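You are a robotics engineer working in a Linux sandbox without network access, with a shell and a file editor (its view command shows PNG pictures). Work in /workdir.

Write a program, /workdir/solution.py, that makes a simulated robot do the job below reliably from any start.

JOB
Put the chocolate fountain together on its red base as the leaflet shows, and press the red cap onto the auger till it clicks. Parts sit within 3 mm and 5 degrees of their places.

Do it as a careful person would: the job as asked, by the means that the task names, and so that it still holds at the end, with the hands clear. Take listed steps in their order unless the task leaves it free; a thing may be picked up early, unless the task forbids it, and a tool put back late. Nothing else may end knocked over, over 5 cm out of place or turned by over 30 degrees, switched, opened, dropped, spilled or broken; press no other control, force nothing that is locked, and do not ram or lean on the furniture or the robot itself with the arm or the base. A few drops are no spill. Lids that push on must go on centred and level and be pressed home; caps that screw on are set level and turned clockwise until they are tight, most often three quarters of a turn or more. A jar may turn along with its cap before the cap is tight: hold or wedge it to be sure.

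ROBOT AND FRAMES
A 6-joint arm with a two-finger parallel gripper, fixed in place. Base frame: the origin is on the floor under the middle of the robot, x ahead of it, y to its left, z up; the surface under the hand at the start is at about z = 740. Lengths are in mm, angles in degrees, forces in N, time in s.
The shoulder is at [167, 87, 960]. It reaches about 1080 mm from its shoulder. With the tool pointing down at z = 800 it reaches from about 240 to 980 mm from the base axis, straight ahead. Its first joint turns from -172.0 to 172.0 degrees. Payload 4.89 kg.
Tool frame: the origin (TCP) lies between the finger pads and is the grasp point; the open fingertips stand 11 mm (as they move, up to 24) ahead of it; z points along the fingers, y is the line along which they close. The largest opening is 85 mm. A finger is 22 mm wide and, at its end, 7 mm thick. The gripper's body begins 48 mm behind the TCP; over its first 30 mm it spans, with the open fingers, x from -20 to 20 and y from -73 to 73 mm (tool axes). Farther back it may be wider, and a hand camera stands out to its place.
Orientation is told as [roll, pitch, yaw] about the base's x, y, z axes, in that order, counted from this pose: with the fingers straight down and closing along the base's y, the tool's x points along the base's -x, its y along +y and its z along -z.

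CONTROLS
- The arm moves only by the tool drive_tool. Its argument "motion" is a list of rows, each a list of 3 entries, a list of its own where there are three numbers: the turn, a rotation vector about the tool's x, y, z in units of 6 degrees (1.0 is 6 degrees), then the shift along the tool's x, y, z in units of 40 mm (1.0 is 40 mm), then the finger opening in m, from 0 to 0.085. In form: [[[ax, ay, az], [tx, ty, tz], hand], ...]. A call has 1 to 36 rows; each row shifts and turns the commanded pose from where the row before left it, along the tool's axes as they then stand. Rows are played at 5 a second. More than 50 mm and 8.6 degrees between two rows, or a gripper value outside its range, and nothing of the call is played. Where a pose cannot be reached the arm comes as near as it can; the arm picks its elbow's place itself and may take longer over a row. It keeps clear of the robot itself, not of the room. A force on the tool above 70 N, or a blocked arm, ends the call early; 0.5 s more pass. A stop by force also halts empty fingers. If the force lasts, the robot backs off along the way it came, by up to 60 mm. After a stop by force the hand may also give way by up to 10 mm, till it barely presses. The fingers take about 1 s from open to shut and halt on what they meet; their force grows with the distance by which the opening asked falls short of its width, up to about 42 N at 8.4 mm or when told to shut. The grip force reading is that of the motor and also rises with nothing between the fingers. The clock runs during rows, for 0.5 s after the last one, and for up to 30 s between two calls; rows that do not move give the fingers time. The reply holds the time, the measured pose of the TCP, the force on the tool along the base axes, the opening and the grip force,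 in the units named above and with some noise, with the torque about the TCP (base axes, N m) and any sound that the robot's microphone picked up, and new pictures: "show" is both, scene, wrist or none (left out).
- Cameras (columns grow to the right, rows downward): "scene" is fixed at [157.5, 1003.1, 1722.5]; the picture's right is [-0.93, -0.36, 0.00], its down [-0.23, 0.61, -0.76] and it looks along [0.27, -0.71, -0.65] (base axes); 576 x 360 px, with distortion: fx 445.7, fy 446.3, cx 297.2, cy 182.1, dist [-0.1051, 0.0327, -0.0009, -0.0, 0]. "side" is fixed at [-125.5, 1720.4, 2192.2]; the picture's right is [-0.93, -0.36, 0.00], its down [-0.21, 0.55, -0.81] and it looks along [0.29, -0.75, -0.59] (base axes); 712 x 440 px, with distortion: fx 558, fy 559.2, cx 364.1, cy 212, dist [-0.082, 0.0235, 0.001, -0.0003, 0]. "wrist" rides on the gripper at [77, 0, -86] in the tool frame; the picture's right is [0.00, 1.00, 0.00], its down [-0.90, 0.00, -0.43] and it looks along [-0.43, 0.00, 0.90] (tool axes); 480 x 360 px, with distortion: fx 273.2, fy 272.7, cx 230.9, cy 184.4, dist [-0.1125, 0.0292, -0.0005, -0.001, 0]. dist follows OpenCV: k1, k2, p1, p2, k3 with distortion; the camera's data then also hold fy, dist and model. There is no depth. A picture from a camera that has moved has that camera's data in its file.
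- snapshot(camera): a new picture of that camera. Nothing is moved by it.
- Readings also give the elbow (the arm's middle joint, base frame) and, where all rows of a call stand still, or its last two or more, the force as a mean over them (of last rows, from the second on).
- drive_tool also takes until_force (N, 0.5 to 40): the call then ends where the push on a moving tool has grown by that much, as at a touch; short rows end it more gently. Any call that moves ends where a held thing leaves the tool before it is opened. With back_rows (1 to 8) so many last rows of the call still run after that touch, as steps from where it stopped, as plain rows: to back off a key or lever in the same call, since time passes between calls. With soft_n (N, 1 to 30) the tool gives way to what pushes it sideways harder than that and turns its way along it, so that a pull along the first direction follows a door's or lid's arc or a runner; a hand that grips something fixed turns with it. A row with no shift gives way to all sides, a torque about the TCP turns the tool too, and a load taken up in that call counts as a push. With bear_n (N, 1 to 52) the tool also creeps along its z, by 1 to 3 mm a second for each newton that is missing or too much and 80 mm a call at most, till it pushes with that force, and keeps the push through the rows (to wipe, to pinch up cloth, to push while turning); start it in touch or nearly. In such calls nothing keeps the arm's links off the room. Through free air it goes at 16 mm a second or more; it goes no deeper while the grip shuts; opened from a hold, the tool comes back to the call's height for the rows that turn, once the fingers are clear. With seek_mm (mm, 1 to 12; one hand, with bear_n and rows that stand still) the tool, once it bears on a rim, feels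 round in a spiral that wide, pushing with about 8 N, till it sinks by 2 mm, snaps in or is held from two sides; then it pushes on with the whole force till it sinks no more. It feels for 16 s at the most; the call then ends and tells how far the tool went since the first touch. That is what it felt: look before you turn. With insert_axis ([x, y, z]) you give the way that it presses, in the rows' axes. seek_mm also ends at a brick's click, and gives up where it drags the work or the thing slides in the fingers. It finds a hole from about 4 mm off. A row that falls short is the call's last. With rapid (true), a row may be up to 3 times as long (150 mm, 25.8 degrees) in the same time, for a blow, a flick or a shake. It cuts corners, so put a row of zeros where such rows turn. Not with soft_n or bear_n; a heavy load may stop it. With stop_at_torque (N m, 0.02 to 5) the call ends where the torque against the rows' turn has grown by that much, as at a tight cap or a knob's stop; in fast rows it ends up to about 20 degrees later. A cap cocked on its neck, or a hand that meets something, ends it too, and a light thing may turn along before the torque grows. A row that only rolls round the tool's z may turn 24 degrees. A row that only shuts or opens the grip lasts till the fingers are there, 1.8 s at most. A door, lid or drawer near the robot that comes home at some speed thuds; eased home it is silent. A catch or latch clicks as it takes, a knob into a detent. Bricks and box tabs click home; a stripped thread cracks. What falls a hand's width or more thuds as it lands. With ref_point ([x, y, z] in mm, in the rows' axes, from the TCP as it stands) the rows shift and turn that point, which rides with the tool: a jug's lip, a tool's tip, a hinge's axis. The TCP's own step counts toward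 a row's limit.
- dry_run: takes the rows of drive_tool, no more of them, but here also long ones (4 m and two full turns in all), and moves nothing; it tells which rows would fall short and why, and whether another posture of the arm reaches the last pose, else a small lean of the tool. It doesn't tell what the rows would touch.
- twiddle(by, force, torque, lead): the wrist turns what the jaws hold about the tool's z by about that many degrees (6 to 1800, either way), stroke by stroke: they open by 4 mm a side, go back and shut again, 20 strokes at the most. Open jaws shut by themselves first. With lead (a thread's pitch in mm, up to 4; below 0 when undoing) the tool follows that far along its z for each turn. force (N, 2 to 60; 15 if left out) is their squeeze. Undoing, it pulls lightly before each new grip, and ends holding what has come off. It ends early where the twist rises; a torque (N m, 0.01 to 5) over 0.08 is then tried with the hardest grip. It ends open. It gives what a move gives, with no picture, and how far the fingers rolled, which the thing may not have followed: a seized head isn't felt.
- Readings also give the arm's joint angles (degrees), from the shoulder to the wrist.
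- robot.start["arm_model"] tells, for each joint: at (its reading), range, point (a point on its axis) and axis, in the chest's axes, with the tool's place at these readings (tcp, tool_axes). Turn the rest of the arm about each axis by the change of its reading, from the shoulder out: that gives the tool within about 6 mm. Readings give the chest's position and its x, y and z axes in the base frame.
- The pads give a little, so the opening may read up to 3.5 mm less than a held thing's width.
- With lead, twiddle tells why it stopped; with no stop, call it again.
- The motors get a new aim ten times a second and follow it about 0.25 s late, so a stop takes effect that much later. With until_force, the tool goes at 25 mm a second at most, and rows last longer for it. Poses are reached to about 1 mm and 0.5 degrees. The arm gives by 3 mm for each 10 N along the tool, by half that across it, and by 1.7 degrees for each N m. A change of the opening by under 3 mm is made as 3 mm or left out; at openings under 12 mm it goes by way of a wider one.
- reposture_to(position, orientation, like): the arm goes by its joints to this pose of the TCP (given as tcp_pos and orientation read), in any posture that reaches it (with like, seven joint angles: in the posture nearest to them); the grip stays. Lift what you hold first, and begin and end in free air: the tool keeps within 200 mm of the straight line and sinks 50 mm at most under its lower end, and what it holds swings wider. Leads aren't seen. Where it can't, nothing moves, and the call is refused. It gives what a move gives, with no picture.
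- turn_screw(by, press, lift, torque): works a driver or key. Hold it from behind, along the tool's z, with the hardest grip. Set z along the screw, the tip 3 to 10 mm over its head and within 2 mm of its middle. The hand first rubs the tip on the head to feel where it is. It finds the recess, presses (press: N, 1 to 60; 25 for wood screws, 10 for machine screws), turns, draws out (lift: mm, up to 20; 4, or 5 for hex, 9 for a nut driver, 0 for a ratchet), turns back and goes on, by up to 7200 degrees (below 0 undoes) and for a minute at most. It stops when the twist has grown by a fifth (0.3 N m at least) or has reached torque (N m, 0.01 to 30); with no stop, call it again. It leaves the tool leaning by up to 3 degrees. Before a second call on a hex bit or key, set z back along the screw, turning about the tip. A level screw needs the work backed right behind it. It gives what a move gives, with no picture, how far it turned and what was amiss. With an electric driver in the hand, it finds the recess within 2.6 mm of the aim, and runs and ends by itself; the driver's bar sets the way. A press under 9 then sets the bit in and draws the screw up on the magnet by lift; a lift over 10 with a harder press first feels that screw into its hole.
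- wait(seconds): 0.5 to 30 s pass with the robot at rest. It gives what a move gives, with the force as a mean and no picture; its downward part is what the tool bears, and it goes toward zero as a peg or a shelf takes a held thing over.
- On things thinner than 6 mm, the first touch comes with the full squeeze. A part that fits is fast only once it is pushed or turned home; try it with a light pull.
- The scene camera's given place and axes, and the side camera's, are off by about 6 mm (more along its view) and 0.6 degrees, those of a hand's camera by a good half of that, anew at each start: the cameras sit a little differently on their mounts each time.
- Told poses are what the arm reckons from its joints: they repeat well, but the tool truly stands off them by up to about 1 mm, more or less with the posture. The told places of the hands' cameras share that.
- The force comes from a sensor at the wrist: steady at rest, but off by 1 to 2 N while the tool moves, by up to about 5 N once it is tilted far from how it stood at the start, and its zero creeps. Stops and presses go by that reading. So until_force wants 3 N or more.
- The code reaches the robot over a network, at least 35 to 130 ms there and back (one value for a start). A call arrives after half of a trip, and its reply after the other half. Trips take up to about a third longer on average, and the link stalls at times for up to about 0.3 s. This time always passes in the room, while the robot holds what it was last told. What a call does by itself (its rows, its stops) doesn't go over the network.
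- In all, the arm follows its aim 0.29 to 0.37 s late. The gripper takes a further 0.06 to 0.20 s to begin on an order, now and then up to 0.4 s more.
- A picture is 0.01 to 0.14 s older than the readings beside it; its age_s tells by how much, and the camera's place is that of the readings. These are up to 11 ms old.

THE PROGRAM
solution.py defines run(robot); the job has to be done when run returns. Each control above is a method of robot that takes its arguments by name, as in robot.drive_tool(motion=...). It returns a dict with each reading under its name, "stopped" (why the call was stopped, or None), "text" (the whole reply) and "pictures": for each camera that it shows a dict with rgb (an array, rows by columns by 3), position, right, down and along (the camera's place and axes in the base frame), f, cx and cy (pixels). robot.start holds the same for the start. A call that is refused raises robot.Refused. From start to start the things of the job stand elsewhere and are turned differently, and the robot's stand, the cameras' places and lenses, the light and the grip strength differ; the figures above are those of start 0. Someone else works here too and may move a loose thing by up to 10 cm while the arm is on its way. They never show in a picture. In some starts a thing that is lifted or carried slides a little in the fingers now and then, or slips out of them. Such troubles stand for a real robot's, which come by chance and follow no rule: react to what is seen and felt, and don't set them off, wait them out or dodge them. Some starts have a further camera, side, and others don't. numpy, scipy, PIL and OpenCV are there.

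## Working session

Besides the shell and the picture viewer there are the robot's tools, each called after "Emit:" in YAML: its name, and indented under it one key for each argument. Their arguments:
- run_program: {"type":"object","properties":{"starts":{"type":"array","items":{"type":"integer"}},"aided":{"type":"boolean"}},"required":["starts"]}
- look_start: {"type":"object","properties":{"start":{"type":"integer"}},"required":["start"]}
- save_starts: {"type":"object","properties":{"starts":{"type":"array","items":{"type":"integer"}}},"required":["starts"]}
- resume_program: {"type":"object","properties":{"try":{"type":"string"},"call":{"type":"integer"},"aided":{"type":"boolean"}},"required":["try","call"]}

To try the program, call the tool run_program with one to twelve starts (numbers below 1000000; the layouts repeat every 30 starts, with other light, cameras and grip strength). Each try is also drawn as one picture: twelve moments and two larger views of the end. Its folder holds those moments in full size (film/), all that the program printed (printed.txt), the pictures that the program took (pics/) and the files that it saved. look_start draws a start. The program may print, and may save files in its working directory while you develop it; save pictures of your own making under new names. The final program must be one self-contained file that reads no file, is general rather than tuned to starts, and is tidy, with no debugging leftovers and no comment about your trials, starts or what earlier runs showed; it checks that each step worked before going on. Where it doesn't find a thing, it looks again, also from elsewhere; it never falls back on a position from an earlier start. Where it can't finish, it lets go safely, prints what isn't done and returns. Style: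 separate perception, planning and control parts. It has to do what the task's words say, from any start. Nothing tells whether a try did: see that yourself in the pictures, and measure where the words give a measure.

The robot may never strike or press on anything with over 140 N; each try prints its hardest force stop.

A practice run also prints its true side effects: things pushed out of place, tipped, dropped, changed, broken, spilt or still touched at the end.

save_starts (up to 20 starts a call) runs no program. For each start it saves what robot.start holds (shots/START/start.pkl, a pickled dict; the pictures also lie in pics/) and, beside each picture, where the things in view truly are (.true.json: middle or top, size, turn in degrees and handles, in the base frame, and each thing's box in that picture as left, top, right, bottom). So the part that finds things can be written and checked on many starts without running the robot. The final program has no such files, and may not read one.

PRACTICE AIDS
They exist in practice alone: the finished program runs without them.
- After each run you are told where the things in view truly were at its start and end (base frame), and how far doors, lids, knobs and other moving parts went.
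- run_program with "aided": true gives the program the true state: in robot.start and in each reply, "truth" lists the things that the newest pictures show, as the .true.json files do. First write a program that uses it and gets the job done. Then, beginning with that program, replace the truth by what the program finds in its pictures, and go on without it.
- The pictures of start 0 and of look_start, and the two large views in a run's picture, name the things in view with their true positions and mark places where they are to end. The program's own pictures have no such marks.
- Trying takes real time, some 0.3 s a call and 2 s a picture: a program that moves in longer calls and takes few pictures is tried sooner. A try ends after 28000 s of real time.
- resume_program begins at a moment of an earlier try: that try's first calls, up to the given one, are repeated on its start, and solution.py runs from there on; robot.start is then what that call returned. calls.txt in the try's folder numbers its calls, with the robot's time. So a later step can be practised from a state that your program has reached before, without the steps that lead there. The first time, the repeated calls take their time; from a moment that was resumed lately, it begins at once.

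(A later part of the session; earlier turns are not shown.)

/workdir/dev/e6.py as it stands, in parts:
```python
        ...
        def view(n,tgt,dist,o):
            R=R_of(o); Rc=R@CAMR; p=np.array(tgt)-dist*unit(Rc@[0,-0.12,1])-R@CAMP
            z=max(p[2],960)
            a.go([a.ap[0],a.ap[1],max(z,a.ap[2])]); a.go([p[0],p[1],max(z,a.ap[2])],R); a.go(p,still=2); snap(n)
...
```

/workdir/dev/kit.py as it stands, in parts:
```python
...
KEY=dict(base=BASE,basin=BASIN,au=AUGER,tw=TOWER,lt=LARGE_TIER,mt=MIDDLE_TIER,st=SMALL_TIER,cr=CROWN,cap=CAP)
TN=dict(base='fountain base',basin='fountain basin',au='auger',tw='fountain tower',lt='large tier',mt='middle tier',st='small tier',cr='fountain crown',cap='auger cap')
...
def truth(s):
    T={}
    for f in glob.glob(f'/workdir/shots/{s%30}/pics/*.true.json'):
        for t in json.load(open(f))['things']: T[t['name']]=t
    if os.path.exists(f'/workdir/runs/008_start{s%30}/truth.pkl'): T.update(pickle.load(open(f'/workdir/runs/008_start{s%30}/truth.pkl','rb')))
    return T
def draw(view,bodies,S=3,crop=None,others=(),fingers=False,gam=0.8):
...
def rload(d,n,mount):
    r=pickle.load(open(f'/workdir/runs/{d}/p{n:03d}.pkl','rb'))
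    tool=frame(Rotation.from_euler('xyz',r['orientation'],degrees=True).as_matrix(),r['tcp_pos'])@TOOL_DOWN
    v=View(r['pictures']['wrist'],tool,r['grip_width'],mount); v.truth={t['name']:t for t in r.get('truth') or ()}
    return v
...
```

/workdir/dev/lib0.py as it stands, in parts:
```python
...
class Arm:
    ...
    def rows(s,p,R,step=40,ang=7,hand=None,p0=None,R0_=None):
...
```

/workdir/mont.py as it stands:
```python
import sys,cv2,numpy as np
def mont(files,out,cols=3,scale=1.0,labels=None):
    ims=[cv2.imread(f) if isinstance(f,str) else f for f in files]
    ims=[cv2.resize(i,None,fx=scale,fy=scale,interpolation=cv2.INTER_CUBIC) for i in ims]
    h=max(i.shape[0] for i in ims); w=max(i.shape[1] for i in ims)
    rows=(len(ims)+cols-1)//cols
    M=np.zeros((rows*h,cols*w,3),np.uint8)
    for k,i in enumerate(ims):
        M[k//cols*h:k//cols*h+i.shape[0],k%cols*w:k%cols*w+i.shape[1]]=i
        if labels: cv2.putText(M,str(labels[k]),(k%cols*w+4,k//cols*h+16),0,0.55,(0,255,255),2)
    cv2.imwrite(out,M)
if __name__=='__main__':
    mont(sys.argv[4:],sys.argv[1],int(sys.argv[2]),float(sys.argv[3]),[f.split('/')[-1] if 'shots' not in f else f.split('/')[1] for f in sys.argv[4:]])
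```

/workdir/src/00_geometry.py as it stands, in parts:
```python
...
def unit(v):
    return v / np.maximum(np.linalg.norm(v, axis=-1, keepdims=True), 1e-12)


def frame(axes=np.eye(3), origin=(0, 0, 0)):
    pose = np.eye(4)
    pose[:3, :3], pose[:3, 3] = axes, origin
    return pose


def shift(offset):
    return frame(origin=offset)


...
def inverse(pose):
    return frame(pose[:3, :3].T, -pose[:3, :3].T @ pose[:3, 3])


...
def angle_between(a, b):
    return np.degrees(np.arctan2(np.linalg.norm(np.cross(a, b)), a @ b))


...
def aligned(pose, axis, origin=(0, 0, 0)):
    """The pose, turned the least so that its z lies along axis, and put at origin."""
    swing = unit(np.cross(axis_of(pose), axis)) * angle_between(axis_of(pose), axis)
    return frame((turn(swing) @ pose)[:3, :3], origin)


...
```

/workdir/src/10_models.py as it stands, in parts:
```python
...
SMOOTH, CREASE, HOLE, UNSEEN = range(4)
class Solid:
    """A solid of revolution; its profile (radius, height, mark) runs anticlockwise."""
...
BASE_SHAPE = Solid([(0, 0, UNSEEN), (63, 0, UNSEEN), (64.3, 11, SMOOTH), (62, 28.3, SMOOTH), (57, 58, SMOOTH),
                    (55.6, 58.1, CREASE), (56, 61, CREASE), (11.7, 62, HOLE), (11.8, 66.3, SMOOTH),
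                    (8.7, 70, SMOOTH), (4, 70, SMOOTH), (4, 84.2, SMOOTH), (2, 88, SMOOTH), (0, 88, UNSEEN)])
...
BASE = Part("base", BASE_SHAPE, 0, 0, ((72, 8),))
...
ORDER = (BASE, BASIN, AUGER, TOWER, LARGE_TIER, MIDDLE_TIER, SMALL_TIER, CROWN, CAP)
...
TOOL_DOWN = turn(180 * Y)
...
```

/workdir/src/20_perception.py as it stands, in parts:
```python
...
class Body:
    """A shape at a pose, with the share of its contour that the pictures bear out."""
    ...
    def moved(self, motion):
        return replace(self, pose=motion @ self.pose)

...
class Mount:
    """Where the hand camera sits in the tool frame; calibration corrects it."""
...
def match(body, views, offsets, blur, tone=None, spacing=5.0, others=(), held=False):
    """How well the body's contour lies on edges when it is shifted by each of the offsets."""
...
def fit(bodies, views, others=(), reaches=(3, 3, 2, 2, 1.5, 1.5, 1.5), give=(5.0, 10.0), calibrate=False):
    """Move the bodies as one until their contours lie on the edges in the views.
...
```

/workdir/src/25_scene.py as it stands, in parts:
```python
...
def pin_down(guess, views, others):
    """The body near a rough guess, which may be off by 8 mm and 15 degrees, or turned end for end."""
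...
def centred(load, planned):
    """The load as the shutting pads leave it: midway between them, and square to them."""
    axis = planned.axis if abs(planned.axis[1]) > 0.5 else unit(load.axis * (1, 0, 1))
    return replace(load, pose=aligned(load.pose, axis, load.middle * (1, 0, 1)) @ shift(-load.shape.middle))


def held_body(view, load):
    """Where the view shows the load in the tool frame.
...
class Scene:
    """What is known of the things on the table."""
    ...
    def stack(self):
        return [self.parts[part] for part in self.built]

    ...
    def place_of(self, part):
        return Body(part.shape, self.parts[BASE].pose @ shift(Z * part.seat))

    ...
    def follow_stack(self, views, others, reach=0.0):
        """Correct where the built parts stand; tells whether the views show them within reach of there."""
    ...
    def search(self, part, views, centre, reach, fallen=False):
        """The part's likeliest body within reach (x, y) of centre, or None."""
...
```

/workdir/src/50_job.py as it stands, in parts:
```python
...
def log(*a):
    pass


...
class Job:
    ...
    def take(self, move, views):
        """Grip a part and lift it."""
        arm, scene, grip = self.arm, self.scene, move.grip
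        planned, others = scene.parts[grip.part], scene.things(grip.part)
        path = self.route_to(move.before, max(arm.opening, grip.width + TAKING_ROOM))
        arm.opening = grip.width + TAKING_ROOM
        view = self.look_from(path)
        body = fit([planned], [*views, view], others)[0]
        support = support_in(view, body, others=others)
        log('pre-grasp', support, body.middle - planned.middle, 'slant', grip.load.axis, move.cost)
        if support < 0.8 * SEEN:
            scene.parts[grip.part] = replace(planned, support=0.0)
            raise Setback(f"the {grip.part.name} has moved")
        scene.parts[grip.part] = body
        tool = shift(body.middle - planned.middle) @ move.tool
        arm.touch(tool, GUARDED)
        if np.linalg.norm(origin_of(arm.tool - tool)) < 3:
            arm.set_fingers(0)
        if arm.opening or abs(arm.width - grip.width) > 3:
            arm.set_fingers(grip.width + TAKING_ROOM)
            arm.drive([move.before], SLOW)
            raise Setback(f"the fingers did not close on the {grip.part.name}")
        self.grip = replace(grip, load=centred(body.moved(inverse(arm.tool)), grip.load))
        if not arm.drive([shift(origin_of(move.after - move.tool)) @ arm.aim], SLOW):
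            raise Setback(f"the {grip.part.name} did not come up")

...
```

```bash
cd /workdir && cat >> dev/kit.py <<'E'
import ast,re
def run_mount(d):
    for l in open(f'/workdir/runs/{d}/log.txt'):
        if l.startswith('MOUNT'): m=Mount(np.array(ast.literal_eval(l[6:])))
    return m
def looks(d,pat,k=2):
    """numbers of the k picture calls before each log line that matches"""
    out,last=[],[]
    for l in open(f'/workdir/runs/{d}/log.txt'):
        m=re.match(r'   #(\d+)',l)
        if m and os.path.exists(f'/workdir/runs/{d}/p{int(m[1]):03d}.pkl'): last.append(int(m[1]))
        elif re.search(pat,l): out.append((last[-k:],l.strip()))
    return out
def tbody(view,k):
    t=view.truth[TN[k]]; p=KEY[k]; return Body(p.shape,shift(t['centre'])@shift(-p.shape.middle))
E
cat > /tmp/a.py <<'E'
exec(open('/workdir/dev/kit.py').read())
ims=[]
for d,k,pat in (('012_start2','lt','inspect large'),('012_start7','mt','inspect middle')):
    m=run_mount(d); ns,l=looks(d,pat)[1]; print(l)
    for n in ns:
        v=rload(d,n,m); print(v.truth[TN[k]])
        B=[tbody(v,x) for x in (k,'basin','tw','au')+(('lt',) if k=='mt' else ())]
        ims.append(draw(v,B[:1],S=3,crop=120,others=B[1:]))
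mont(ims,'v/a.png',2,1)
E
python /tmp/a.py
```

```text
inspect large tier [683.09  63.03 875.4 ] [0.09 0.06 0.99] [0.31 0.3 ] moved [1.76 0.65 3.12]
{'name': 'large tier', 'centre': [681.0, 62.0, 872.0], 'size': [120.0, 120.0, 30.0], 'yaw': 79.0, 'tilt': 0, 'foot_top_z': [857.0, 887.0]}
{'name': 'large tier', 'centre': [681.0, 62.0, 872.0], 'size': [120.0, 120.0, 30.0], 'yaw': 79.0, 'tilt': 0, 'foot_top_z': [857.0, 887.0]}
inspect middle tier [659.29  32.78 896.27] [0.12 0.03 0.99] [0.33 0.39] moved [ 0.43 -0.67 -4.25]
{'name': 'middle tier', 'centre': [658.0, 33.0, 900.0], 'size': [98.0, 98.0, 30.0], 'yaw': 4.0, 'tilt': 0, 'foot_top_z': [885.0, 915.0]}
{'name': 'middle tier', 'centre': [658.0, 33.0, 900.0], 'size': [98.0, 98.0, 30.0], 'yaw': 4.0, 'tilt': 0, 'foot_top_z': [885.0, 915.0]}
```

View /workdir/v/a.png

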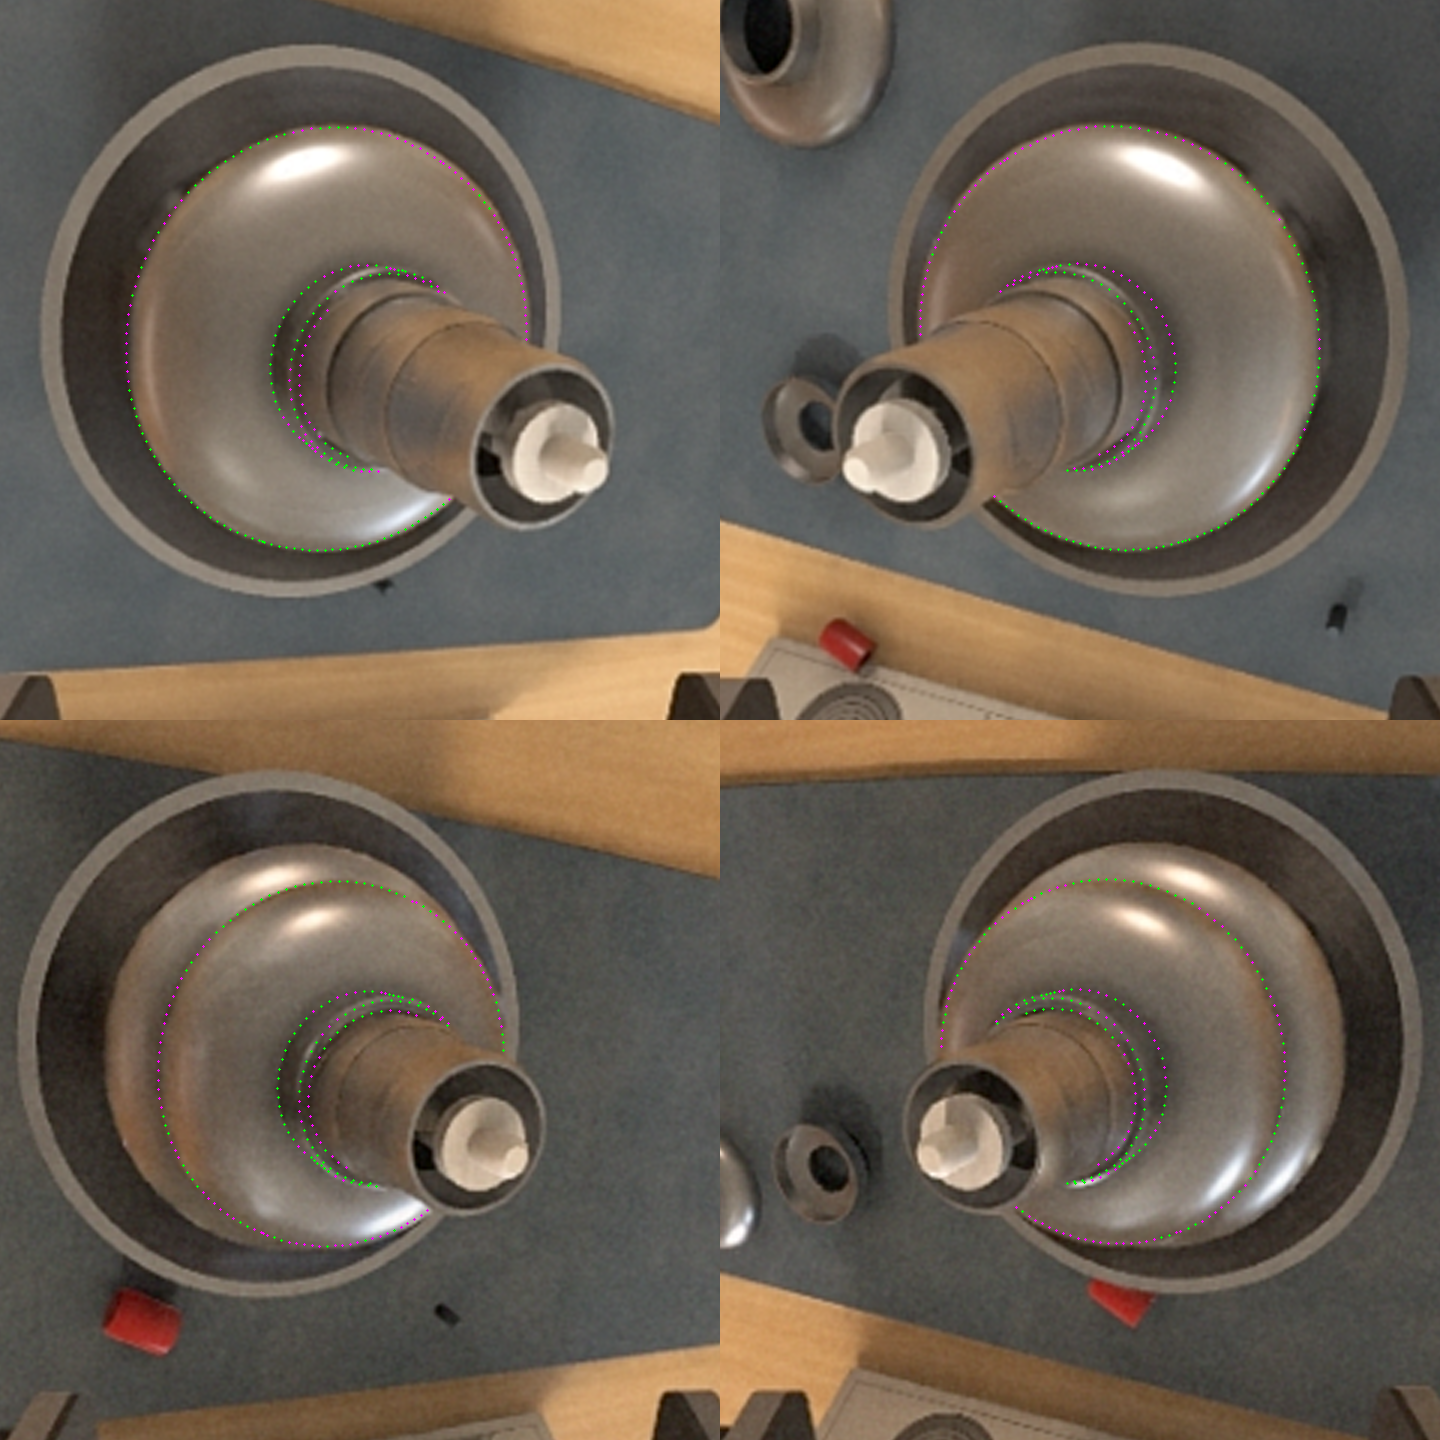

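```bash
cd /workdir && grep -c DROPPED runs/012_start*/log.txt | tr '\n' ' '; echo; grep -B8 DROPPED runs/012_start*/log.txt | grep -E 'DROPPED|inspect' | cut -c1-110; grep -h 'has moved' runs/012*/log.txt | sort | uniq -c; cat > dev/heldset.py <<'E'
exec(open('/workdir/dev/kit.py').read())
NAME={p.name:k for k,p in KEY.items()}
def tool_of_line(l):
    a,b=re.findall(r'\[[-\d., ]+\] \[[-\d., ]+\] F',l)[0][:-2].split('] ['); p=ast.literal_eval(a+']'); o=ast.literal_eval('['+b)
    return frame(Rotation.from_euler('xyz',o,degrees=True).as_matrix(),p)@TOOL_DOWN
def heldset(runs):
    out=[]
    for d in runs:
        m=run_mount(d); L=open(f'/workdir/runs/{d}/log.txt').read().split('\n'); last=None; cur=None
        for i,l in enumerate(L):
            mm=re.match(r'   #(\d+)',l)
            if mm and os.path.exists(f'/workdir/runs/{d}/p{int(mm[1]):03d}.pkl'): last=int(mm[1])
            if l.startswith('inspect'):
                name=l[8:l.index('[')].strip(); v=re.findall(r'\[([-\d. ]+)\]',l); mid,ax=[np.array(x.split(),float) for x in v[:2]]; p=KEY[NAME[name]]
                body=Body(p.shape,aligned(np.eye(4),unit(ax),mid)@shift(-p.shape.middle))
            if l.startswith('pre-grasp') and i+2<len(L) and L[i+2].startswith('   #') and L[i+1].startswith('   #'):
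                v=re.findall(r'\[([-\d. ]+)\]',l); b=body.moved(shift(np.array(v[0].split(),float))); load=b.moved(inverse(tool_of_line(L[i+2]))); cur=(NAME[name],centred(load,load)); stage=0
            if l.startswith('gap'): stage=1
            if l.startswith('SETBACK'): cur=None
            if l.startswith('load') and cur: out.append((d,last,cur[0],cur[1],stage,m))
    return out
E
cat > /tmp/a.py <<'E'
exec(open('/workdir/dev/heldset.py').read())
H=heldset(['012_start8','012_start23','012_start2']); ims=[]
for d,n,k,load,stage,m in H:
    if k in('lt','mt') and len(ims)<6 and (d!='012_start2'):
        v=rload(d,n,m)
        if k=='lt' and any(x==(d,k) for x in globals().setdefault('seen',[])): continue
        seen.append((d,k))
        if k=='mt' and seen.count((d,k))>2: continue
        print(d,n,k,stage,load.moved(v.tool).middle-v.truth[TN[k]]['centre'],v.truth[TN[k]]['tilt'])
        ims.append(draw(v,[load.moved(v.tool)],S=2,crop=170))
mont(ims,'v/a.png',3,1)
E
python /tmp/a.py
```

```text
runs/012_start10/log.txt:0 runs/012_start11/log.txt:0 runs/012_start12/log.txt:1 runs/012_start13/log.txt:0 runs/012_start15/log.txt:0 runs/012_start19/log.txt:0 runs/012_start2/log.txt:0 runs/012_start22/log.txt:0 runs/012_start23/log.txt:0 runs/012_start26/log.txt:0 runs/012_start7/log.txt:1 runs/012_start8/log.txt:0 
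runs/012_start12/log.txt:DROPPED at [ 538.23 -104.86  985.41]
runs/012_start7/log.txt:DROPPED at [ 648.94 -314.6  1024.22]
      2 SETBACK the basin has moved
012_start8 62 lt 0 [-0.33  0.33  0.49] 1
012_start8 97 mt 0 [0.32 0.35 0.92] 0
012_start8 101 mt 1 [0.32 0.17 0.12] 0
012_start23 62 lt 0 [0.11 0.09 0.38] 1
012_start23 77 mt 0 [0.01 0.32 0.02] 1
012_start23 81 mt 1 [ 0.9   0.26 -0.11] 0
```

View /workdir/v/a.png

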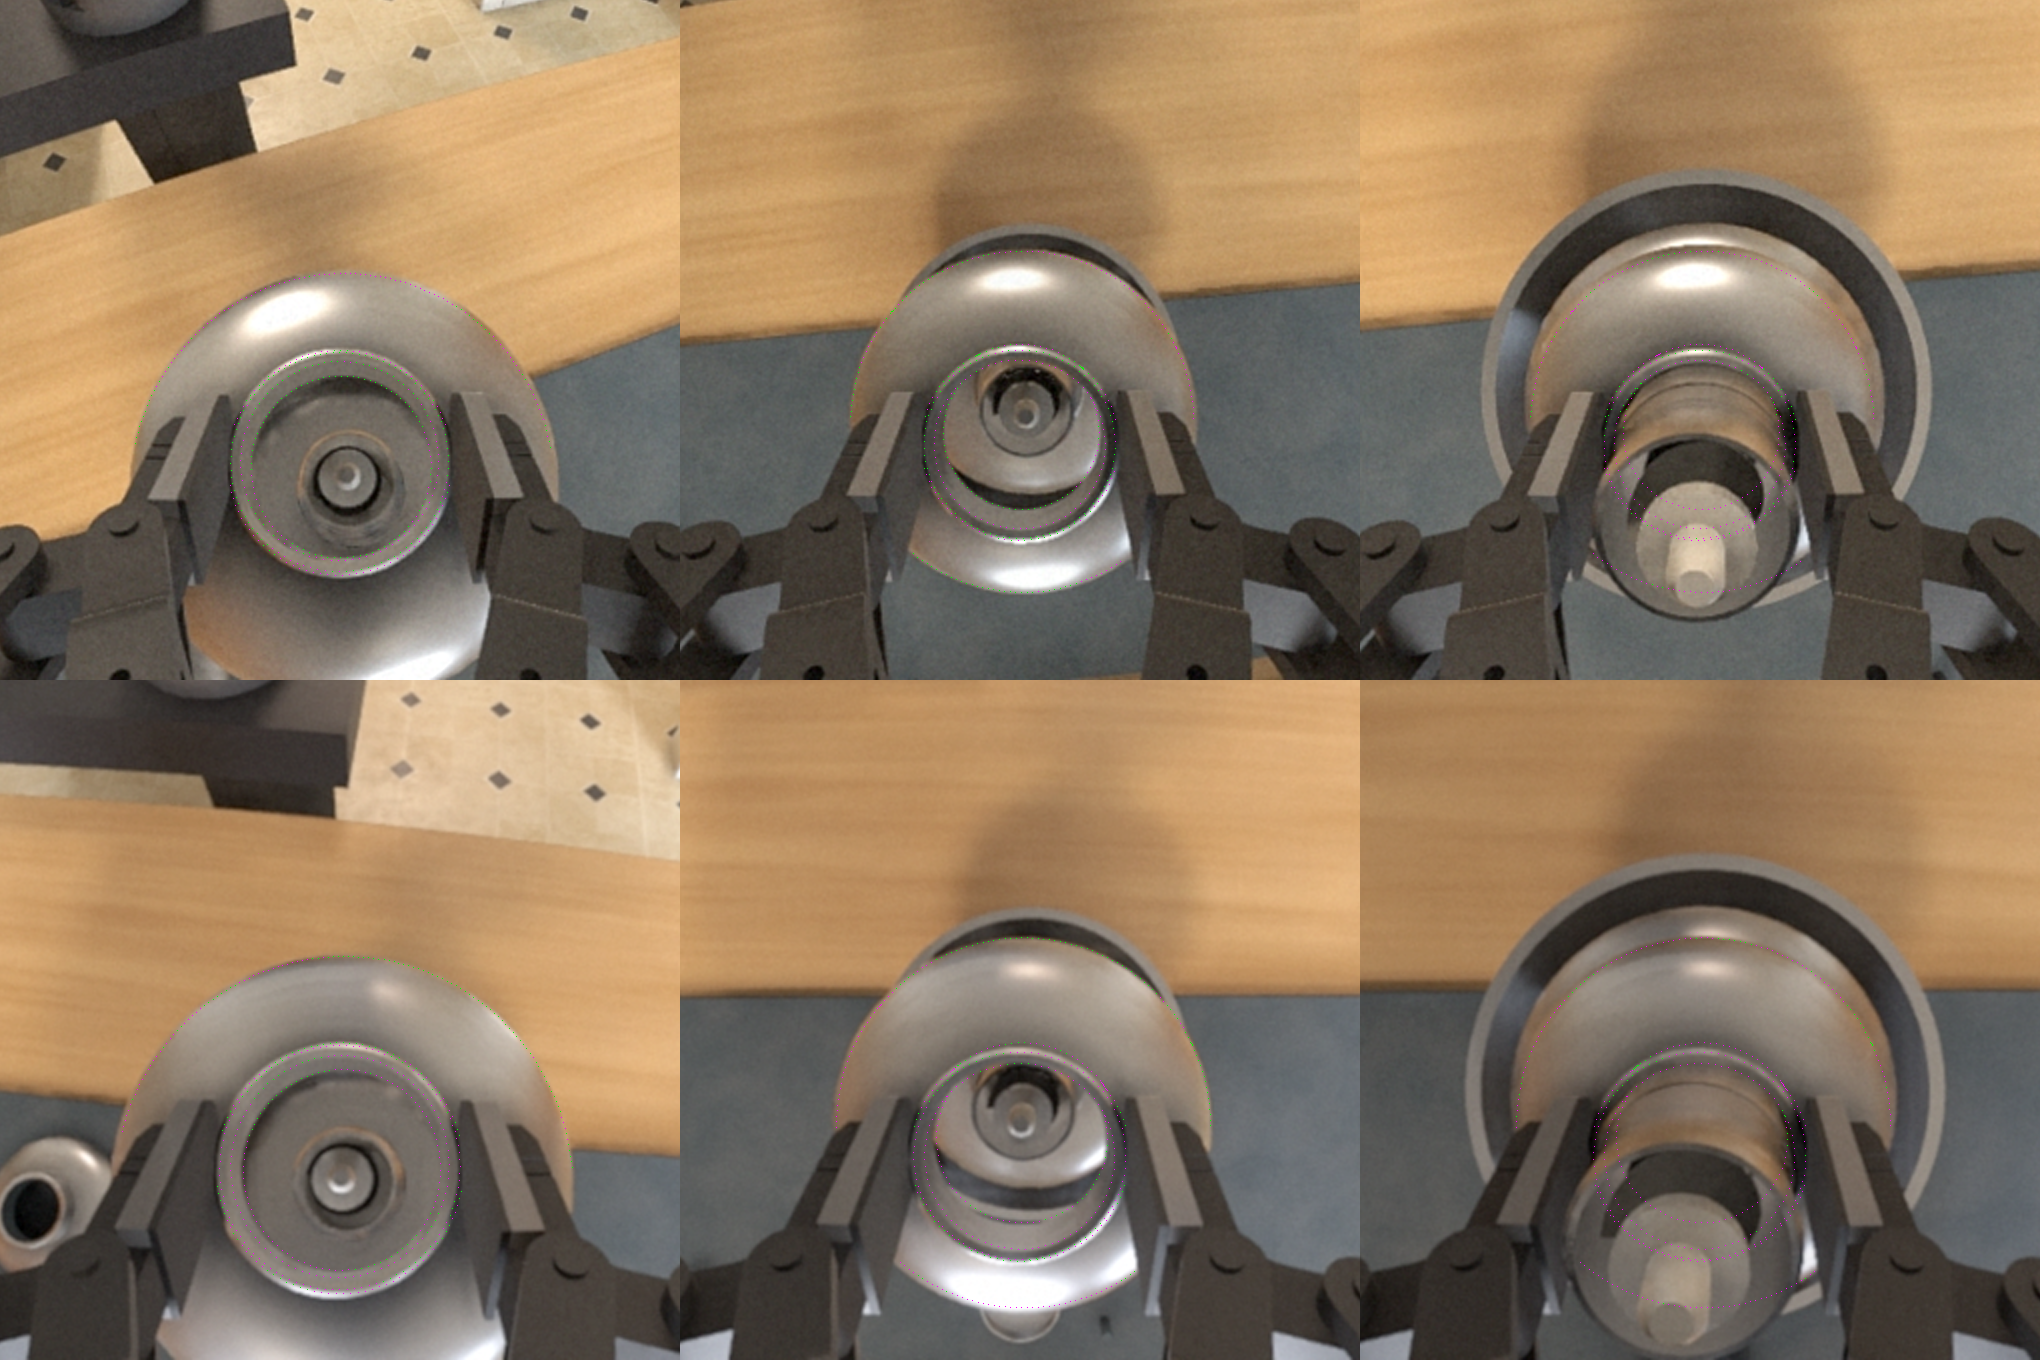

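```bash
cd /workdir && cat > dev/t_held.py <<'E'
exec(open('/workdir/dev/heldset.py').read())
runs=[os.path.basename(d) for p in sys.argv[1:] for d in sorted(glob.glob('runs/'+p))]
H=heldset(runs); rows={}; seen=set()
for d,n,k,load,stage,m in H:
    key=(d,k,stage,id(load))
    if stage or key in seen or sum(s[:2]==(d,k) for s in seen)>0: continue
    seen.add(key); v=rload(d,n,m)
    if TN[k] not in v.truth: continue
    t=v.truth[TN[k]]; h=held_body(v,load)
    e0=load.moved(v.tool).middle-t['centre']; e1=h.moved(v.tool).middle-t['centre']
    rows.setdefault(k,[]).append('%s %d sl%.0f planned %s tilt %s/%.1f fit %s %.1f sup %.2f'%(d[:3]+'_'+d[9:],n,angle_between(load.axis,-Z),e0.round(1),t['tilt'],angle_between(load.moved(v.tool).axis,Z),e1.round(1),angle_between(h.moved(v.tool).axis,Z),h.support))
for k in rows: print('==',k); print('\n'.join(rows[k]))
E
python dev/t_held.py '011*' '012*'
```

```text
== basin
011_0 20 sl0 planned [ 0.8 -0.2  1.7] tilt 0/0.8 fit [ 0.8 -0.1  1.2] 0.7 sup 0.55
011_1 20 sl0 planned [ 0.6  0.1 -0.1] tilt 0/0.1 fit [0.6 0.1 0.3] 0.1 sup 0.49
011_10 20 sl0 planned [ 0.5 -0.7 -0.1] tilt 0/0.2 fit [ 1.2 -0.9 -0.1] 0.5 sup 0.60
011_11 50 sl0 planned [0.2 0.6 0.5] tilt 1/0.8 fit [0.8 1.6 0.1] 0.8 sup 0.62
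011_14 33 sl1 planned [ 0.6 -0.2  1.1] tilt 0/0.7 fit [0.7 0.4 0.5] 0.8 sup 0.51
011_2 20 sl0 planned [-1.   0.1  1. ] tilt 0/0.1 fit [-1.   0.5  1.1] 0.1 sup 0.60
011_28 20 sl0 planned [-0.4  0.5 -0.5] tilt 0/0.9 fit [-0.7  0.4  0.1] 0.1 sup 0.60
011_3 33 sl0 planned [-0.3 -0.4 -0.1] tilt 0/0.2 fit [-0.2  0.4  0.5] 0.3 sup 0.58
011_4 20 sl0 planned [-0.6 -0.2  0. ] tilt 0/0.1 fit [-0.6 -0.4  0.7] 0.0 sup 0.64
011_5 20 sl0 planned [ 0.1 -0.4 -0.3] tilt 0/0.9 fit [ 0.1 -0.6  0.2] 0.9 sup 0.54
011_6 20 sl0 planned [ 0.   0.1 -0.3] tilt 0/0.2 fit [-0.3  0.   0.1] 0.1 sup 0.62
011_9 33 sl0 planned [ 0.7 -0.3  0.9] tilt 0/0.2 fit [ 0.7 -0.2  0.9] 0.2 sup 0.58
012_10 20 sl0 planned [ 1.3 -1.   0. ] tilt 0/0.2 fit [ 1.9 -1.2 -0.1] 0.8 sup 0.61
012_11 33 sl25 planned [ 0.5  0.2 -0.1] tilt 1/0.7 fit [0.5 1.2 0.4] 0.5 sup 0.67
012_12 39 sl0 planned [0.4 0.3 1. ] tilt 1/0.7 fit [0.7 0.1 0.8] 0.4 sup 0.59
012_13 20 sl0 planned [0.1 0.3 0.6] tilt 0/0.3 fit [0.2 0.5 0.7] 0.3 sup 0.63
012_15 33 sl0 planned [-0.6  0.2 -0.3] tilt 1/0.7 fit [-0.6  0.1 -0.2] 0.7 sup 0.60
012_19 20 sl1 planned [0.3 0.3 0.4] tilt 0/0.3 fit [ 0.4 -0.   0.6] 0.3 sup 0.59
012_2 26 sl0 planned [-1.   0.7 -0. ] tilt 1/0.4 fit [-0.9  1.2  0.4] 0.5 sup 0.57
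012_22 20 sl0 planned [-0.1 -0.4 -0.1] tilt 0/0.4 fit [-0.1 -0.4  0.3] 0.4 sup 0.59
012_23 20 sl0 planned [1.  0.4 0.6] tilt 1/0.6 fit [ 0.4  0.  -0.1] 0.4 sup 0.57
012_26 33 sl0 planned [ 0.2 -0.1 -0.7] tilt 1/0.7 fit [ 0.3 -0.6 -0.7] 0.7 sup 0.56
012_7 20 sl0 planned [0.7 0.4 0. ] tilt 0/0.6 fit [0.8 1.2 0.7] 0.6 sup 0.63
012_8 20 sl0 planned [-0.5  0.1 -0. ] tilt 0/0.7 fit [-0.5  0.3  0.4] 0.7 sup 0.59
== au
011_0 35 sl0 planned [ 0.4 -0.3  0.9] tilt 0/0.2 fit [ 0.4 -0.3  1.4] 0.2 sup 0.47
011_1 35 sl0 planned [0.2 0.6 0.1] tilt 0/0.4 fit [0.1 0.5 0.6] 0.4 sup 0.42
011_10 35 sl0 planned [0.7 0.  0.4] tilt 0/0.4 fit [ 0.7 -0.3  0.8] 0.4 sup 0.41
011_11 65 sl0 planned [-0.3 -0.3  0.5] tilt 0/0.6 fit [ 0.9  0.9 -0.1] 0.9 sup 0.42
011_14 50 sl0 planned [ 0.2 -0.3  0.6] tilt 1/0.8 fit [0.3 0.2 1.5] 0.8 sup 0.40
011_2 35 sl0 planned [-0.3 -0.   0.8] tilt 0/0.2 fit [-0.3  0.2  1.1] 0.2 sup 0.43
011_28 35 sl0 planned [ 0.6 -0.1  0. ] tilt 1/0.6 fit [ 0.6 -0.2  0.2] 0.6 sup 0.43
011_3 49 sl0 planned [ 0.  -0.   0.7] tilt 1/0.8 fit [-0.   0.8  0.7] 0.9 sup 0.40
011_4 35 sl0 planned [-0.   0.2  0.7] tilt 1/0.8 fit [-0.  -0.1  1.5] 0.9 sup 0.40
011_5 35 sl0 planned [-1.1 -0.5  0.3] tilt 0/0.1 fit [-1.1 -0.7  6.4] 0.1 sup 0.49
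011_6 35 sl0 planned [0.2 0.2 0.9] tilt 1/0.5 fit [1.2 0.5 1. ] 1.1 sup 0.45
011_9 48 sl0 planned [0.8 0.1 0.8] tilt 1/0.8 fit [0.8 0.2 1.7] 0.8 sup 0.42
012_10 35 sl0 planned [ 0.8 -0.4  0.8] tilt 0/0.4 fit [ 0.8 -0.7  1.5] 0.4 sup 0.39
012_11 46 sl0 planned [0.4 0.  0.5] tilt 1/0.5 fit [0.  0.8 5.5] 0.5 sup 0.41
012_12 54 sl0 planned [0.2 0.  0.4] tilt 1/0.5 fit [ 0.3 -0.3  0.6] 0.5 sup 0.39
012_13 36 sl0 planned [-0.2 -0.3  1.3] tilt 1/0.4 fit [-0.2 -0.2  1.4] 0.4 sup 0.42
012_15 48 sl0 planned [-0.3 -0.2 -0.5] tilt 1/0.7 fit [-0.3 -0.3  0. ] 0.7 sup 0.45
012_19 35 sl0 planned [-0.3 -0.1  0.5] tilt 1/0.6 fit [-0.3 -0.5  1.4] 0.6 sup 0.40
012_2 41 sl0 planned [-0.7  0.5  0.7] tilt 0/0.2 fit [-0.7  1.   0.8] 0.2 sup 0.41
012_22 36 sl0 planned [ 0.2 -0.2  0.8] tilt 0/0.4 fit [ 0.2 -0.3  1. ] 0.4 sup 0.45
012_23 35 sl0 planned [-0.5  0.5  0.1] tilt 1/0.3 fit [-0.4 -0.1  5.4] 0.3 sup 0.48
012_26 49 sl0 planned [ 0.3 -0.2  0.2] tilt 1/0.6 fit [ 0.4 -0.8  0.7] 0.6 sup 0.38
012_7 36 sl0 planned [-0.2 -0.4  0.4] tilt 0/0.3 fit [-0.2  0.2  1. ] 0.3 sup 0.41
012_8 35 sl0 planned [0.1 0.2 0.6] tilt 1/0.7 fit [0.1 0.3 1.1] 0.7 sup 0.42
== tw
011_0 48 sl0 planned [0.7 0.6 0.2] tilt 0/0.3 fit [0.7 0.6 1. ] 0.3 sup 0.62
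011_1 48 sl0 planned [-0.1 -0.3 -0.8] tilt 0/0.2 fit [-0.1 -0.2 -0.2] 0.3 sup 0.57
011_10 48 sl35 planned [ 0.5 -0.   0.7] tilt 1/0.1 fit [ 0.5 -0.4  1. ] 0.2 sup 0.47
011_11 78 sl0 planned [1.2 0.  0.9] tilt 1/0.9 fit [1.  0.8 0.8] 0.9 sup 0.64
011_14 63 sl0 planned [-0.1  0.1  0.9] tilt 1/0.4 fit [0.1 0.7 1.3] 0.4 sup 0.60
011_2 48 sl0 planned [-0.1  0.9  0.6] tilt 0/0.3 fit [-0.1  1.1  1.1] 0.2 sup 0.52
011_28 48 sl0 planned [ 0.1  0.2 -0.5] tilt 0/0.5 fit [0.1 0.2 0.1] 0.4 sup 0.60
011_3 62 sl0 planned [ 0.1 -0.1  0.4] tilt 1/1.2 fit [0.  0.6 1.9] 1.2 sup 0.53
011_4 48 sl45 planned [0.3 0.  0.9] tilt 0/0.3 fit [ 0.3 -0.4  0.6] 0.3 sup 0.47
011_5 48 sl0 planned [-0.2  0.3 -0.4] tilt 0/0.1 fit [-0.1 -0.3  0.1] 0.2 sup 0.60
011_6 48 sl0 planned [-0.2  0.7  0.1] tilt 0/0.4 fit [-0.8  0.2  1.4] 0.8 sup 0.64
011_9 61 sl0 planned [-0.2 -0.6  0.2] tilt 1/0.4 fit [-0.2 -0.5  0.8] 0.3 sup 0.56
012_10 48 sl45 planned [ 0.7 -0.3  1.4] tilt 1/0.2 fit [ 0.7 -0.2  1.6] 0.1 sup 0.43
012_11 59 sl0 planned [ 0.2 -0.4  0.1] tilt 0/0.5 fit [-0.   0.4  0.8] 0.5 sup 0.62
012_12 67 sl0 planned [ 0.5  0.6 -0. ] tilt 1/0.6 fit [0.5 0.4 0.1] 0.6 sup 0.57
012_13 49 sl0 planned [-0.1 -0.   0.9] tilt 1/0.5 fit [-0.1 -0.   1.2] 0.5 sup 0.58
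012_15 61 sl0 planned [0.5 0.  0.2] tilt 1/0.6 fit [ 0.5 -0.1  1.1] 0.6 sup 0.60
012_19 48 sl0 planned [-0.3  0.8  0.4] tilt 0/0.4 fit [-0.3  0.6  1.2] 0.4 sup 0.64
012_2 54 sl0 planned [ 0.5  1.  -0.3] tilt 1/0.2 fit [0.1 1.4 0.6] 0.7 sup 0.55
012_22 49 sl0 planned [ 0.1 -0.6  0.3] tilt 0/0.3 fit [ 0.1 -0.6  0.9] 0.3 sup 0.62
012_23 48 sl35 planned [-0.4  0.1  2.3] tilt 3/0.3 fit [ 0.4 -0.3  0.2] 2.8 sup 0.54
012_26 62 sl0 planned [-0.1 -0.2 -0.1] tilt 1/0.6 fit [-0.1 -0.7  0.1] 0.6 sup 0.41
012_7 49 sl0 planned [-0.1 -0.   0.3] tilt 1/0.4 fit [-0.   0.7  1.2] 0.4 sup 0.55
012_8 48 sl0 planned [-0.3  0.3  0.5] tilt 1/0.6 fit [0.  0.3 1.3] 1.2 sup 0.64
== base
011_11 20 sl0 planned [1.2 0.9 0.4] tilt 7/7.7 fit [0.7 1.4 0. ] 7.0 sup 0.71
011_14 20 sl0 planned [ 3.2 -1.   0.7] tilt 2/7.4 fit [0.2 0.4 0.5] 2.9 sup 0.73
011_3 20 sl0 planned [ 2.2 -0.6  1. ] tilt 3/7.6 fit [-0.2 -0.   0.5] 3.6 sup 0.71
011_9 20 sl0 planned [0.5 0.1 0.3] tilt 0/0.5 fit [1.  0.2 0.3] 0.7 sup 0.74
012_11 20 sl0 planned [0.7 0.4 0. ] tilt 7/7.0 fit [ 0.4  1.1 -0.3] 7.0 sup 0.68
012_12 20 sl0 planned [0.3 0.4 0.5] tilt 0/0.6 fit [0.4 0.3 0.3] 0.6 sup 0.70
012_15 20 sl0 planned [0.3 0.1 0.5] tilt 5/6.2 fit [-0.1  0.1  0.7] 6.0 sup 0.76
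012_26 20 sl0 planned [ 0.8 -0.1  0.2] tilt 3/4.0 fit [ 0.8 -0.2 -0.2] 4.0 sup 0.67
== lt
012_10 62 sl45 planned [ 0.4 -0.4  0.2] tilt 1/0.2 fit [ 0.4 -0.6 -0. ] 0.2 sup 0.42
012_11 73 sl45 planned [-0.1 -0.1  0.1] tilt 1/1.1 fit [0.3 0.6 0.5] 1.1 sup 0.61
012_12 92 sl45 planned [-0.4  0.5  4.2] tilt 0/0.4 fit [-0.2  0.2  1.5] 0.4 sup 0.54
012_13 63 sl45 planned [0.1 0.2 1.4] tilt 0/0.5 fit [0.1 0.1 2.2] 0.5 sup 0.55
012_15 75 sl45 planned [ 0.6  0.1 -0. ] tilt 1/1.4 fit [ 0.9 -0.1  0.9] 0.6 sup 0.61
012_19 62 sl45 planned [0.1 0.2 0.7] tilt 1/0.4 fit [ 0.5 -0.1  1.9] 0.2 sup 0.57
012_2 68 sl45 planned [-0.8 -0.2  0.6] tilt 0/0.8 fit [0.1 0.1 2.5] 0.2 sup 0.57
012_22 63 sl46 planned [-0.4  0.3  1.1] tilt 1/1.2 fit [0.  0.3 2. ] 0.5 sup 0.53
012_23 62 sl45 planned [0.1 0.1 0.4] tilt 1/1.0 fit [ 0.6 -0.3  1. ] 0.3 sup 0.55
012_26 76 sl45 planned [0.3 0.  1.1] tilt 1/1.1 fit [ 1.1 -0.2  0.8] 0.7 sup 0.59
012_7 74 sl45 planned [-0.1 -0.2 -0.2] tilt 1/0.2 fit [0.4 0.3 1.2] 1.0 sup 0.57
012_8 62 sl45 planned [-0.3  0.3  0.5] tilt 1/1.1 fit [-0.3  0.5  1.5] 1.1 sup 0.51
== mt
012_11 126 sl25 planned [ 0.7 -0.1 -0. ] tilt 1/0.3 fit [-0.7 -0.3 -2.4] 2.5 sup 0.33
012_19 75 sl25 planned [0.4 0.3 0.4] tilt 1/3.3 fit [ 1.9 -0.2  3.1] 2.9 sup 0.47
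012_23 77 sl24 planned [0.  0.3 0. ] tilt 1/0.4 fit [ 0.1 -0.1  1.8] 0.4 sup 0.45
012_7 98 sl25 planned [-0.1  0.3  1. ] tilt 1/0.4 fit [0.1 1.2 3. ] 0.4 sup 0.48
012_8 97 sl25 planned [0.3 0.3 0.9] tilt 0/0.8 fit [1.4 0.6 3.5] 2.5 sup 0.46
```

```bash
cd /workdir && cat > /tmp/a.py <<'E'
exec(open('/workdir/dev/kit.py').read())
def plain(sh,mark,collar=None):
    s=Solid(np.stack([sh.r,sh.z,np.where(sh.mark==HOLE,mark,sh.mark)],1)); 
    if collar is not None: s.mark[6]=collar
    return s
for d in sorted(glob.glob('runs/012*')):
    d=os.path.basename(d); m=run_mount(d)
    for k,pat in (('lt','inspect large'),('mt','inspect middle')):
        c=0
        for ns,l in looks(d,pat):
            V=[rload(d,n,m) for n in ns]; t=V[1].truth.get(TN[k])
            if not t or t['centre'][2]<850 or c>=1: continue
            c+=1
            base=Body(BASE_SHAPE,shift((*V[1].truth[TN['basin']]['centre'][:2],749)))
            sc=Scene(); sc.parts[BASE]=base; sc.built=list(ORDER[:ORDER.index(KEY[k])])
            for p in sc.built[1:]: sc.parts[p]=sc.place_of(p)
            sc.follow_stack(V,[sc.place_of(KEY[k])],reach=6); pl=sc.place_of(KEY[k]); out=[]
            for mark,col in ((HOLE,None),(CREASE,None),(UNSEEN,None),(UNSEEN,UNSEEN)):
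                b=Body(plain(pl.shape,mark,col),pl.pose)
                a=fit([b],V,sc.stack,give=(1,1,.5,.3,.3,.01))[0]; f=pin_down(b,V,sc.stack)
                up=[fit([b.moved(shift(h*Z))],V,sc.stack,give=(1,1,.5,.3,.3,.01))[0].support for h in (8,28)]
                out.append('%.2f (%.2f %.2f) | %.2f dz%.1f t%.1f'%(a.support,*up,f.support,(f.middle-pl.middle)[2],angle_between(f.axis,Z)))
            print(d[9:],k,'  ||  '.join(out),flush=True)
E
python /tmp/a.py
```

```text
10 lt 0.39 (0.17 0.09) | 0.39 dz1.9 t1.5  ||  0.46 (0.23 0.10) | 0.50 dz1.9 t0.7  ||  0.50 (0.21 0.11) | 0.54 dz1.9 t0.6  ||  0.55 (0.22 0.10) | 0.59 dz1.9 t0.6
11 lt 0.51 (0.21 0.11) | 0.41 dz-1.8 t2.0  ||  0.58 (0.25 0.13) | 0.59 dz1.3 t0.3  ||  0.62 (0.26 0.13) | 0.62 dz1.3 t0.3  ||  0.66 (0.24 0.12) | 0.67 dz1.4 t0.4
11 mt 0.40 (0.20 0.07) | 0.28 dz-3.5 t8.9  ||  0.45 (0.26 0.09) | 0.46 dz0.7 t0.4  ||  0.46 (0.27 0.09) | 0.47 dz0.8 t0.4  ||  0.49 (0.28 0.07) | 0.50 dz0.9 t0.4
12 lt 0.47 (0.18 0.12) | 0.44 dz-1.1 t5.7  ||  0.55 (0.24 0.14) | 0.56 dz1.6 t0.1  ||  0.57 (0.24 0.14) | 0.58 dz1.6 t0.1  ||  0.62 (0.25 0.13) | 0.63 dz1.6 t0.1
13 lt 0.50 (0.20 0.10) | 0.43 dz-0.3 t4.9  ||  0.55 (0.26 0.13) | 0.57 dz1.8 t0.3  ||  0.57 (0.25 0.13) | 0.59 dz1.9 t0.3  ||  0.61 (0.26 0.11) | 0.63 dz1.9 t0.2
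15 lt 0.49 (0.19 0.10) | 0.32 dz2.0 t7.2  ||  0.62 (0.23 0.12) | 0.62 dz1.4 t0.2  ||  0.65 (0.24 0.12) | 0.66 dz1.4 t0.2  ||  0.70 (0.26 0.12) | 0.71 dz1.4 t0.2
19 lt 0.50 (0.21 0.11) | 0.41 dz-2.1 t6.2  ||  0.57 (0.26 0.14) | 0.58 dz1.5 t0.1  ||  0.61 (0.25 0.13) | 0.62 dz1.5 t0.1  ||  0.68 (0.23 0.11) | 0.69 dz1.5 t0.1
19 mt 0.34 (0.19 0.08) | 0.32 dz-1.5 t8.2  ||  0.38 (0.24 0.08) | 0.41 dz1.5 t0.4  ||  0.40 (0.24 0.09) | 0.43 dz1.4 t0.3  ||  0.43 (0.25 0.06) | 0.46 dz1.5 t0.1
2 lt 0.47 (0.20 0.11) | 0.41 dz2.9 t3.8  ||  0.60 (0.25 0.15) | 0.61 dz1.6 t0.2  ||  0.63 (0.25 0.14) | 0.64 dz1.7 t0.1  ||  0.68 (0.27 0.14) | 0.70 dz1.7 t0.1
22 lt 0.46 (0.17 0.13) | 0.42 dz1.8 t3.8  ||  0.59 (0.23 0.16) | 0.60 dz1.3 t0.2  ||  0.62 (0.22 0.16) | 0.63 dz1.3 t0.2  ||  0.67 (0.24 0.16) | 0.68 dz1.4 t0.2
23 lt 0.47 (0.16 0.12) | 0.49 dz1.6 t0.6  ||  0.52 (0.22 0.14) | 0.53 dz1.7 t0.2  ||  0.55 (0.21 0.15) | 0.57 dz1.7 t0.4  ||  0.60 (0.22 0.14) | 0.62 dz1.8 t0.4
26 lt 0.35 (0.16 0.10) | 0.31 dz2.2 t6.1  ||  0.44 (0.22 0.13) | 0.49 dz2.0 t0.5  ||  0.46 (0.21 0.12) | 0.51 dz2.0 t0.3  ||  0.51 (0.21 0.11) | 0.57 dz2.0 t0.3
7 lt 0.48 (0.21 0.12) | 0.43 dz-1.1 t5.6  ||  0.58 (0.26 0.15) | 0.59 dz1.6 t0.1  ||  0.62 (0.25 0.15) | 0.64 dz1.6 t0.1  ||  0.68 (0.27 0.14) | 0.70 dz1.7 t0.2
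7 mt 0.39 (0.18 0.09) | 0.33 dz-1.6 t9.2  ||  0.43 (0.25 0.11) | 0.43 dz1.1 t0.1  ||  0.45 (0.25 0.10) | 0.46 dz1.0 t0.1  ||  0.49 (0.25 0.09) | 0.50 dz1.2 t0.1
8 lt 0.51 (0.24 0.12) | 0.29 dz2.2 t7.3  ||  0.57 (0.26 0.15) | 0.58 dz1.5 t0.1  ||  0.59 (0.27 0.15) | 0.60 dz1.5 t0.1  ||  0.64 (0.29 0.13) | 0.65 dz1.5 t0.1
```

```bash
cd /workdir && cat > /tmp/a.py <<'E'
exec(open('/workdir/dev/heldset.py').read())
def plain(sh,mark,dr=0,dc=0):
    r=sh.r.copy(); r[2:5]+=dr; r[6:9]+=dc
    return Solid(np.stack([r,sh.z,np.where(sh.mark==HOLE,mark,sh.mark)],1))
H=heldset([os.path.basename(d) for d in sorted(glob.glob('runs/012*'))]); seen=set(); R={}
for d,n,k,load,stage,m in H:
    if k not in('lt','mt') or stage or (d,k) in seen: continue
    seen.add((d,k)); v=rload(d,n,m); t=v.truth[TN[k]]
    for var in ((HOLE,0,0),(CREASE,0,0),(UNSEEN,0,0),(UNSEEN,.4,0),(UNSEEN,.4,.3),(CREASE,.4,.3),(HOLE,.4,.3)):
        h=held_body(v,replace(load,shape=plain(load.shape,*var))).moved(v.tool)
        R.setdefault((k,var),[]).append([*(h.middle-t['centre']),angle_between(h.axis,Z),h.support])
for k,r in R.items(): r=np.array(r); print(k,'mean',r.mean(0),'sd',r.std(0),'max',np.abs(r).max(0))
E
python /tmp/a.py
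```

```text
('lt', (2, 0, 0)) mean [0.33 0.08 1.33 0.58 0.55] sd [0.4  0.33 0.72 0.33 0.05] max [1.14 0.64 2.47 1.14 0.61]
('lt', (1, 0, 0)) mean [0.33 0.12 1.55 0.6  0.6 ] sd [0.47 0.28 0.66 0.36 0.06] max [1.29 0.65 2.78 1.14 0.67]
('lt', (3, 0, 0)) mean [0.22 0.15 1.69 0.55 0.62] sd [0.36 0.3  0.57 0.35 0.09] max [0.95 0.68 2.87 1.14 0.7 ]
('lt', (3, 0.4, 0)) mean [0.41 0.15 1.11 0.66 0.64] sd [0.65 0.31 0.69 0.31 0.08] max [2.16 0.7  2.22 1.14 0.72]
('lt', (3, 0.4, 0.3)) mean [0.2  0.16 0.93 0.85 0.63] sd [0.46 0.32 0.7  0.69 0.07] max [1.33 0.7  2.34 2.63 0.7 ]
('lt', (1, 0.4, 0.3)) mean [0.23 0.16 0.73 0.74 0.59] sd [0.6  0.31 0.6  0.42 0.05] max [1.98 0.69 1.87 1.41 0.66]
('lt', (2, 0.4, 0.3)) mean [0.25 0.1  0.66 0.71 0.54] sd [0.59 0.33 0.63 0.41 0.05] max [1.9  0.69 1.77 1.41 0.63]
('mt', (2, 0, 0)) mean [0.58 0.25 1.81 1.75 0.44] sd [0.97 0.55 2.17 1.09 0.05] max [1.93 1.15 3.54 2.86 0.48]
('mt', (1, 0, 0)) mean [0.26 0.41 1.84 0.41 0.68] sd [0.22 0.46 0.5  0.26 0.02] max [0.63 1.08 2.59 0.84 0.69]
('mt', (3, 0, 0)) mean [0.28 0.39 1.78 0.42 0.66] sd [0.24 0.49 0.64 0.25 0.03] max [0.67 1.12 2.56 0.84 0.69]
('mt', (3, 0.4, 0)) mean [0.34 0.42 0.97 0.49 0.68] sd [0.28 0.49 0.69 0.25 0.04] max [0.73 1.06 1.99 0.84 0.72]
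('mt', (3, 0.4, 0.3)) mean [0.64 0.47 0.84 0.34 0.69] sd [0.2  0.52 0.51 0.26 0.03] max [0.92 1.07 1.44 0.84 0.73]
('mt', (1, 0.4, 0.3)) mean [0.62 0.48 0.86 0.36 0.68] sd [0.21 0.51 0.52 0.26 0.02] max [0.92 1.06 1.42 0.84 0.71]
('mt', (2, 0.4, 0.3)) mean [ 0.32  0.4  -0.45  3.48  0.39] sd [1.61 0.57 4.12 4.31 0.05] max [ 2.66  1.26  7.36 11.87  0.46]
```

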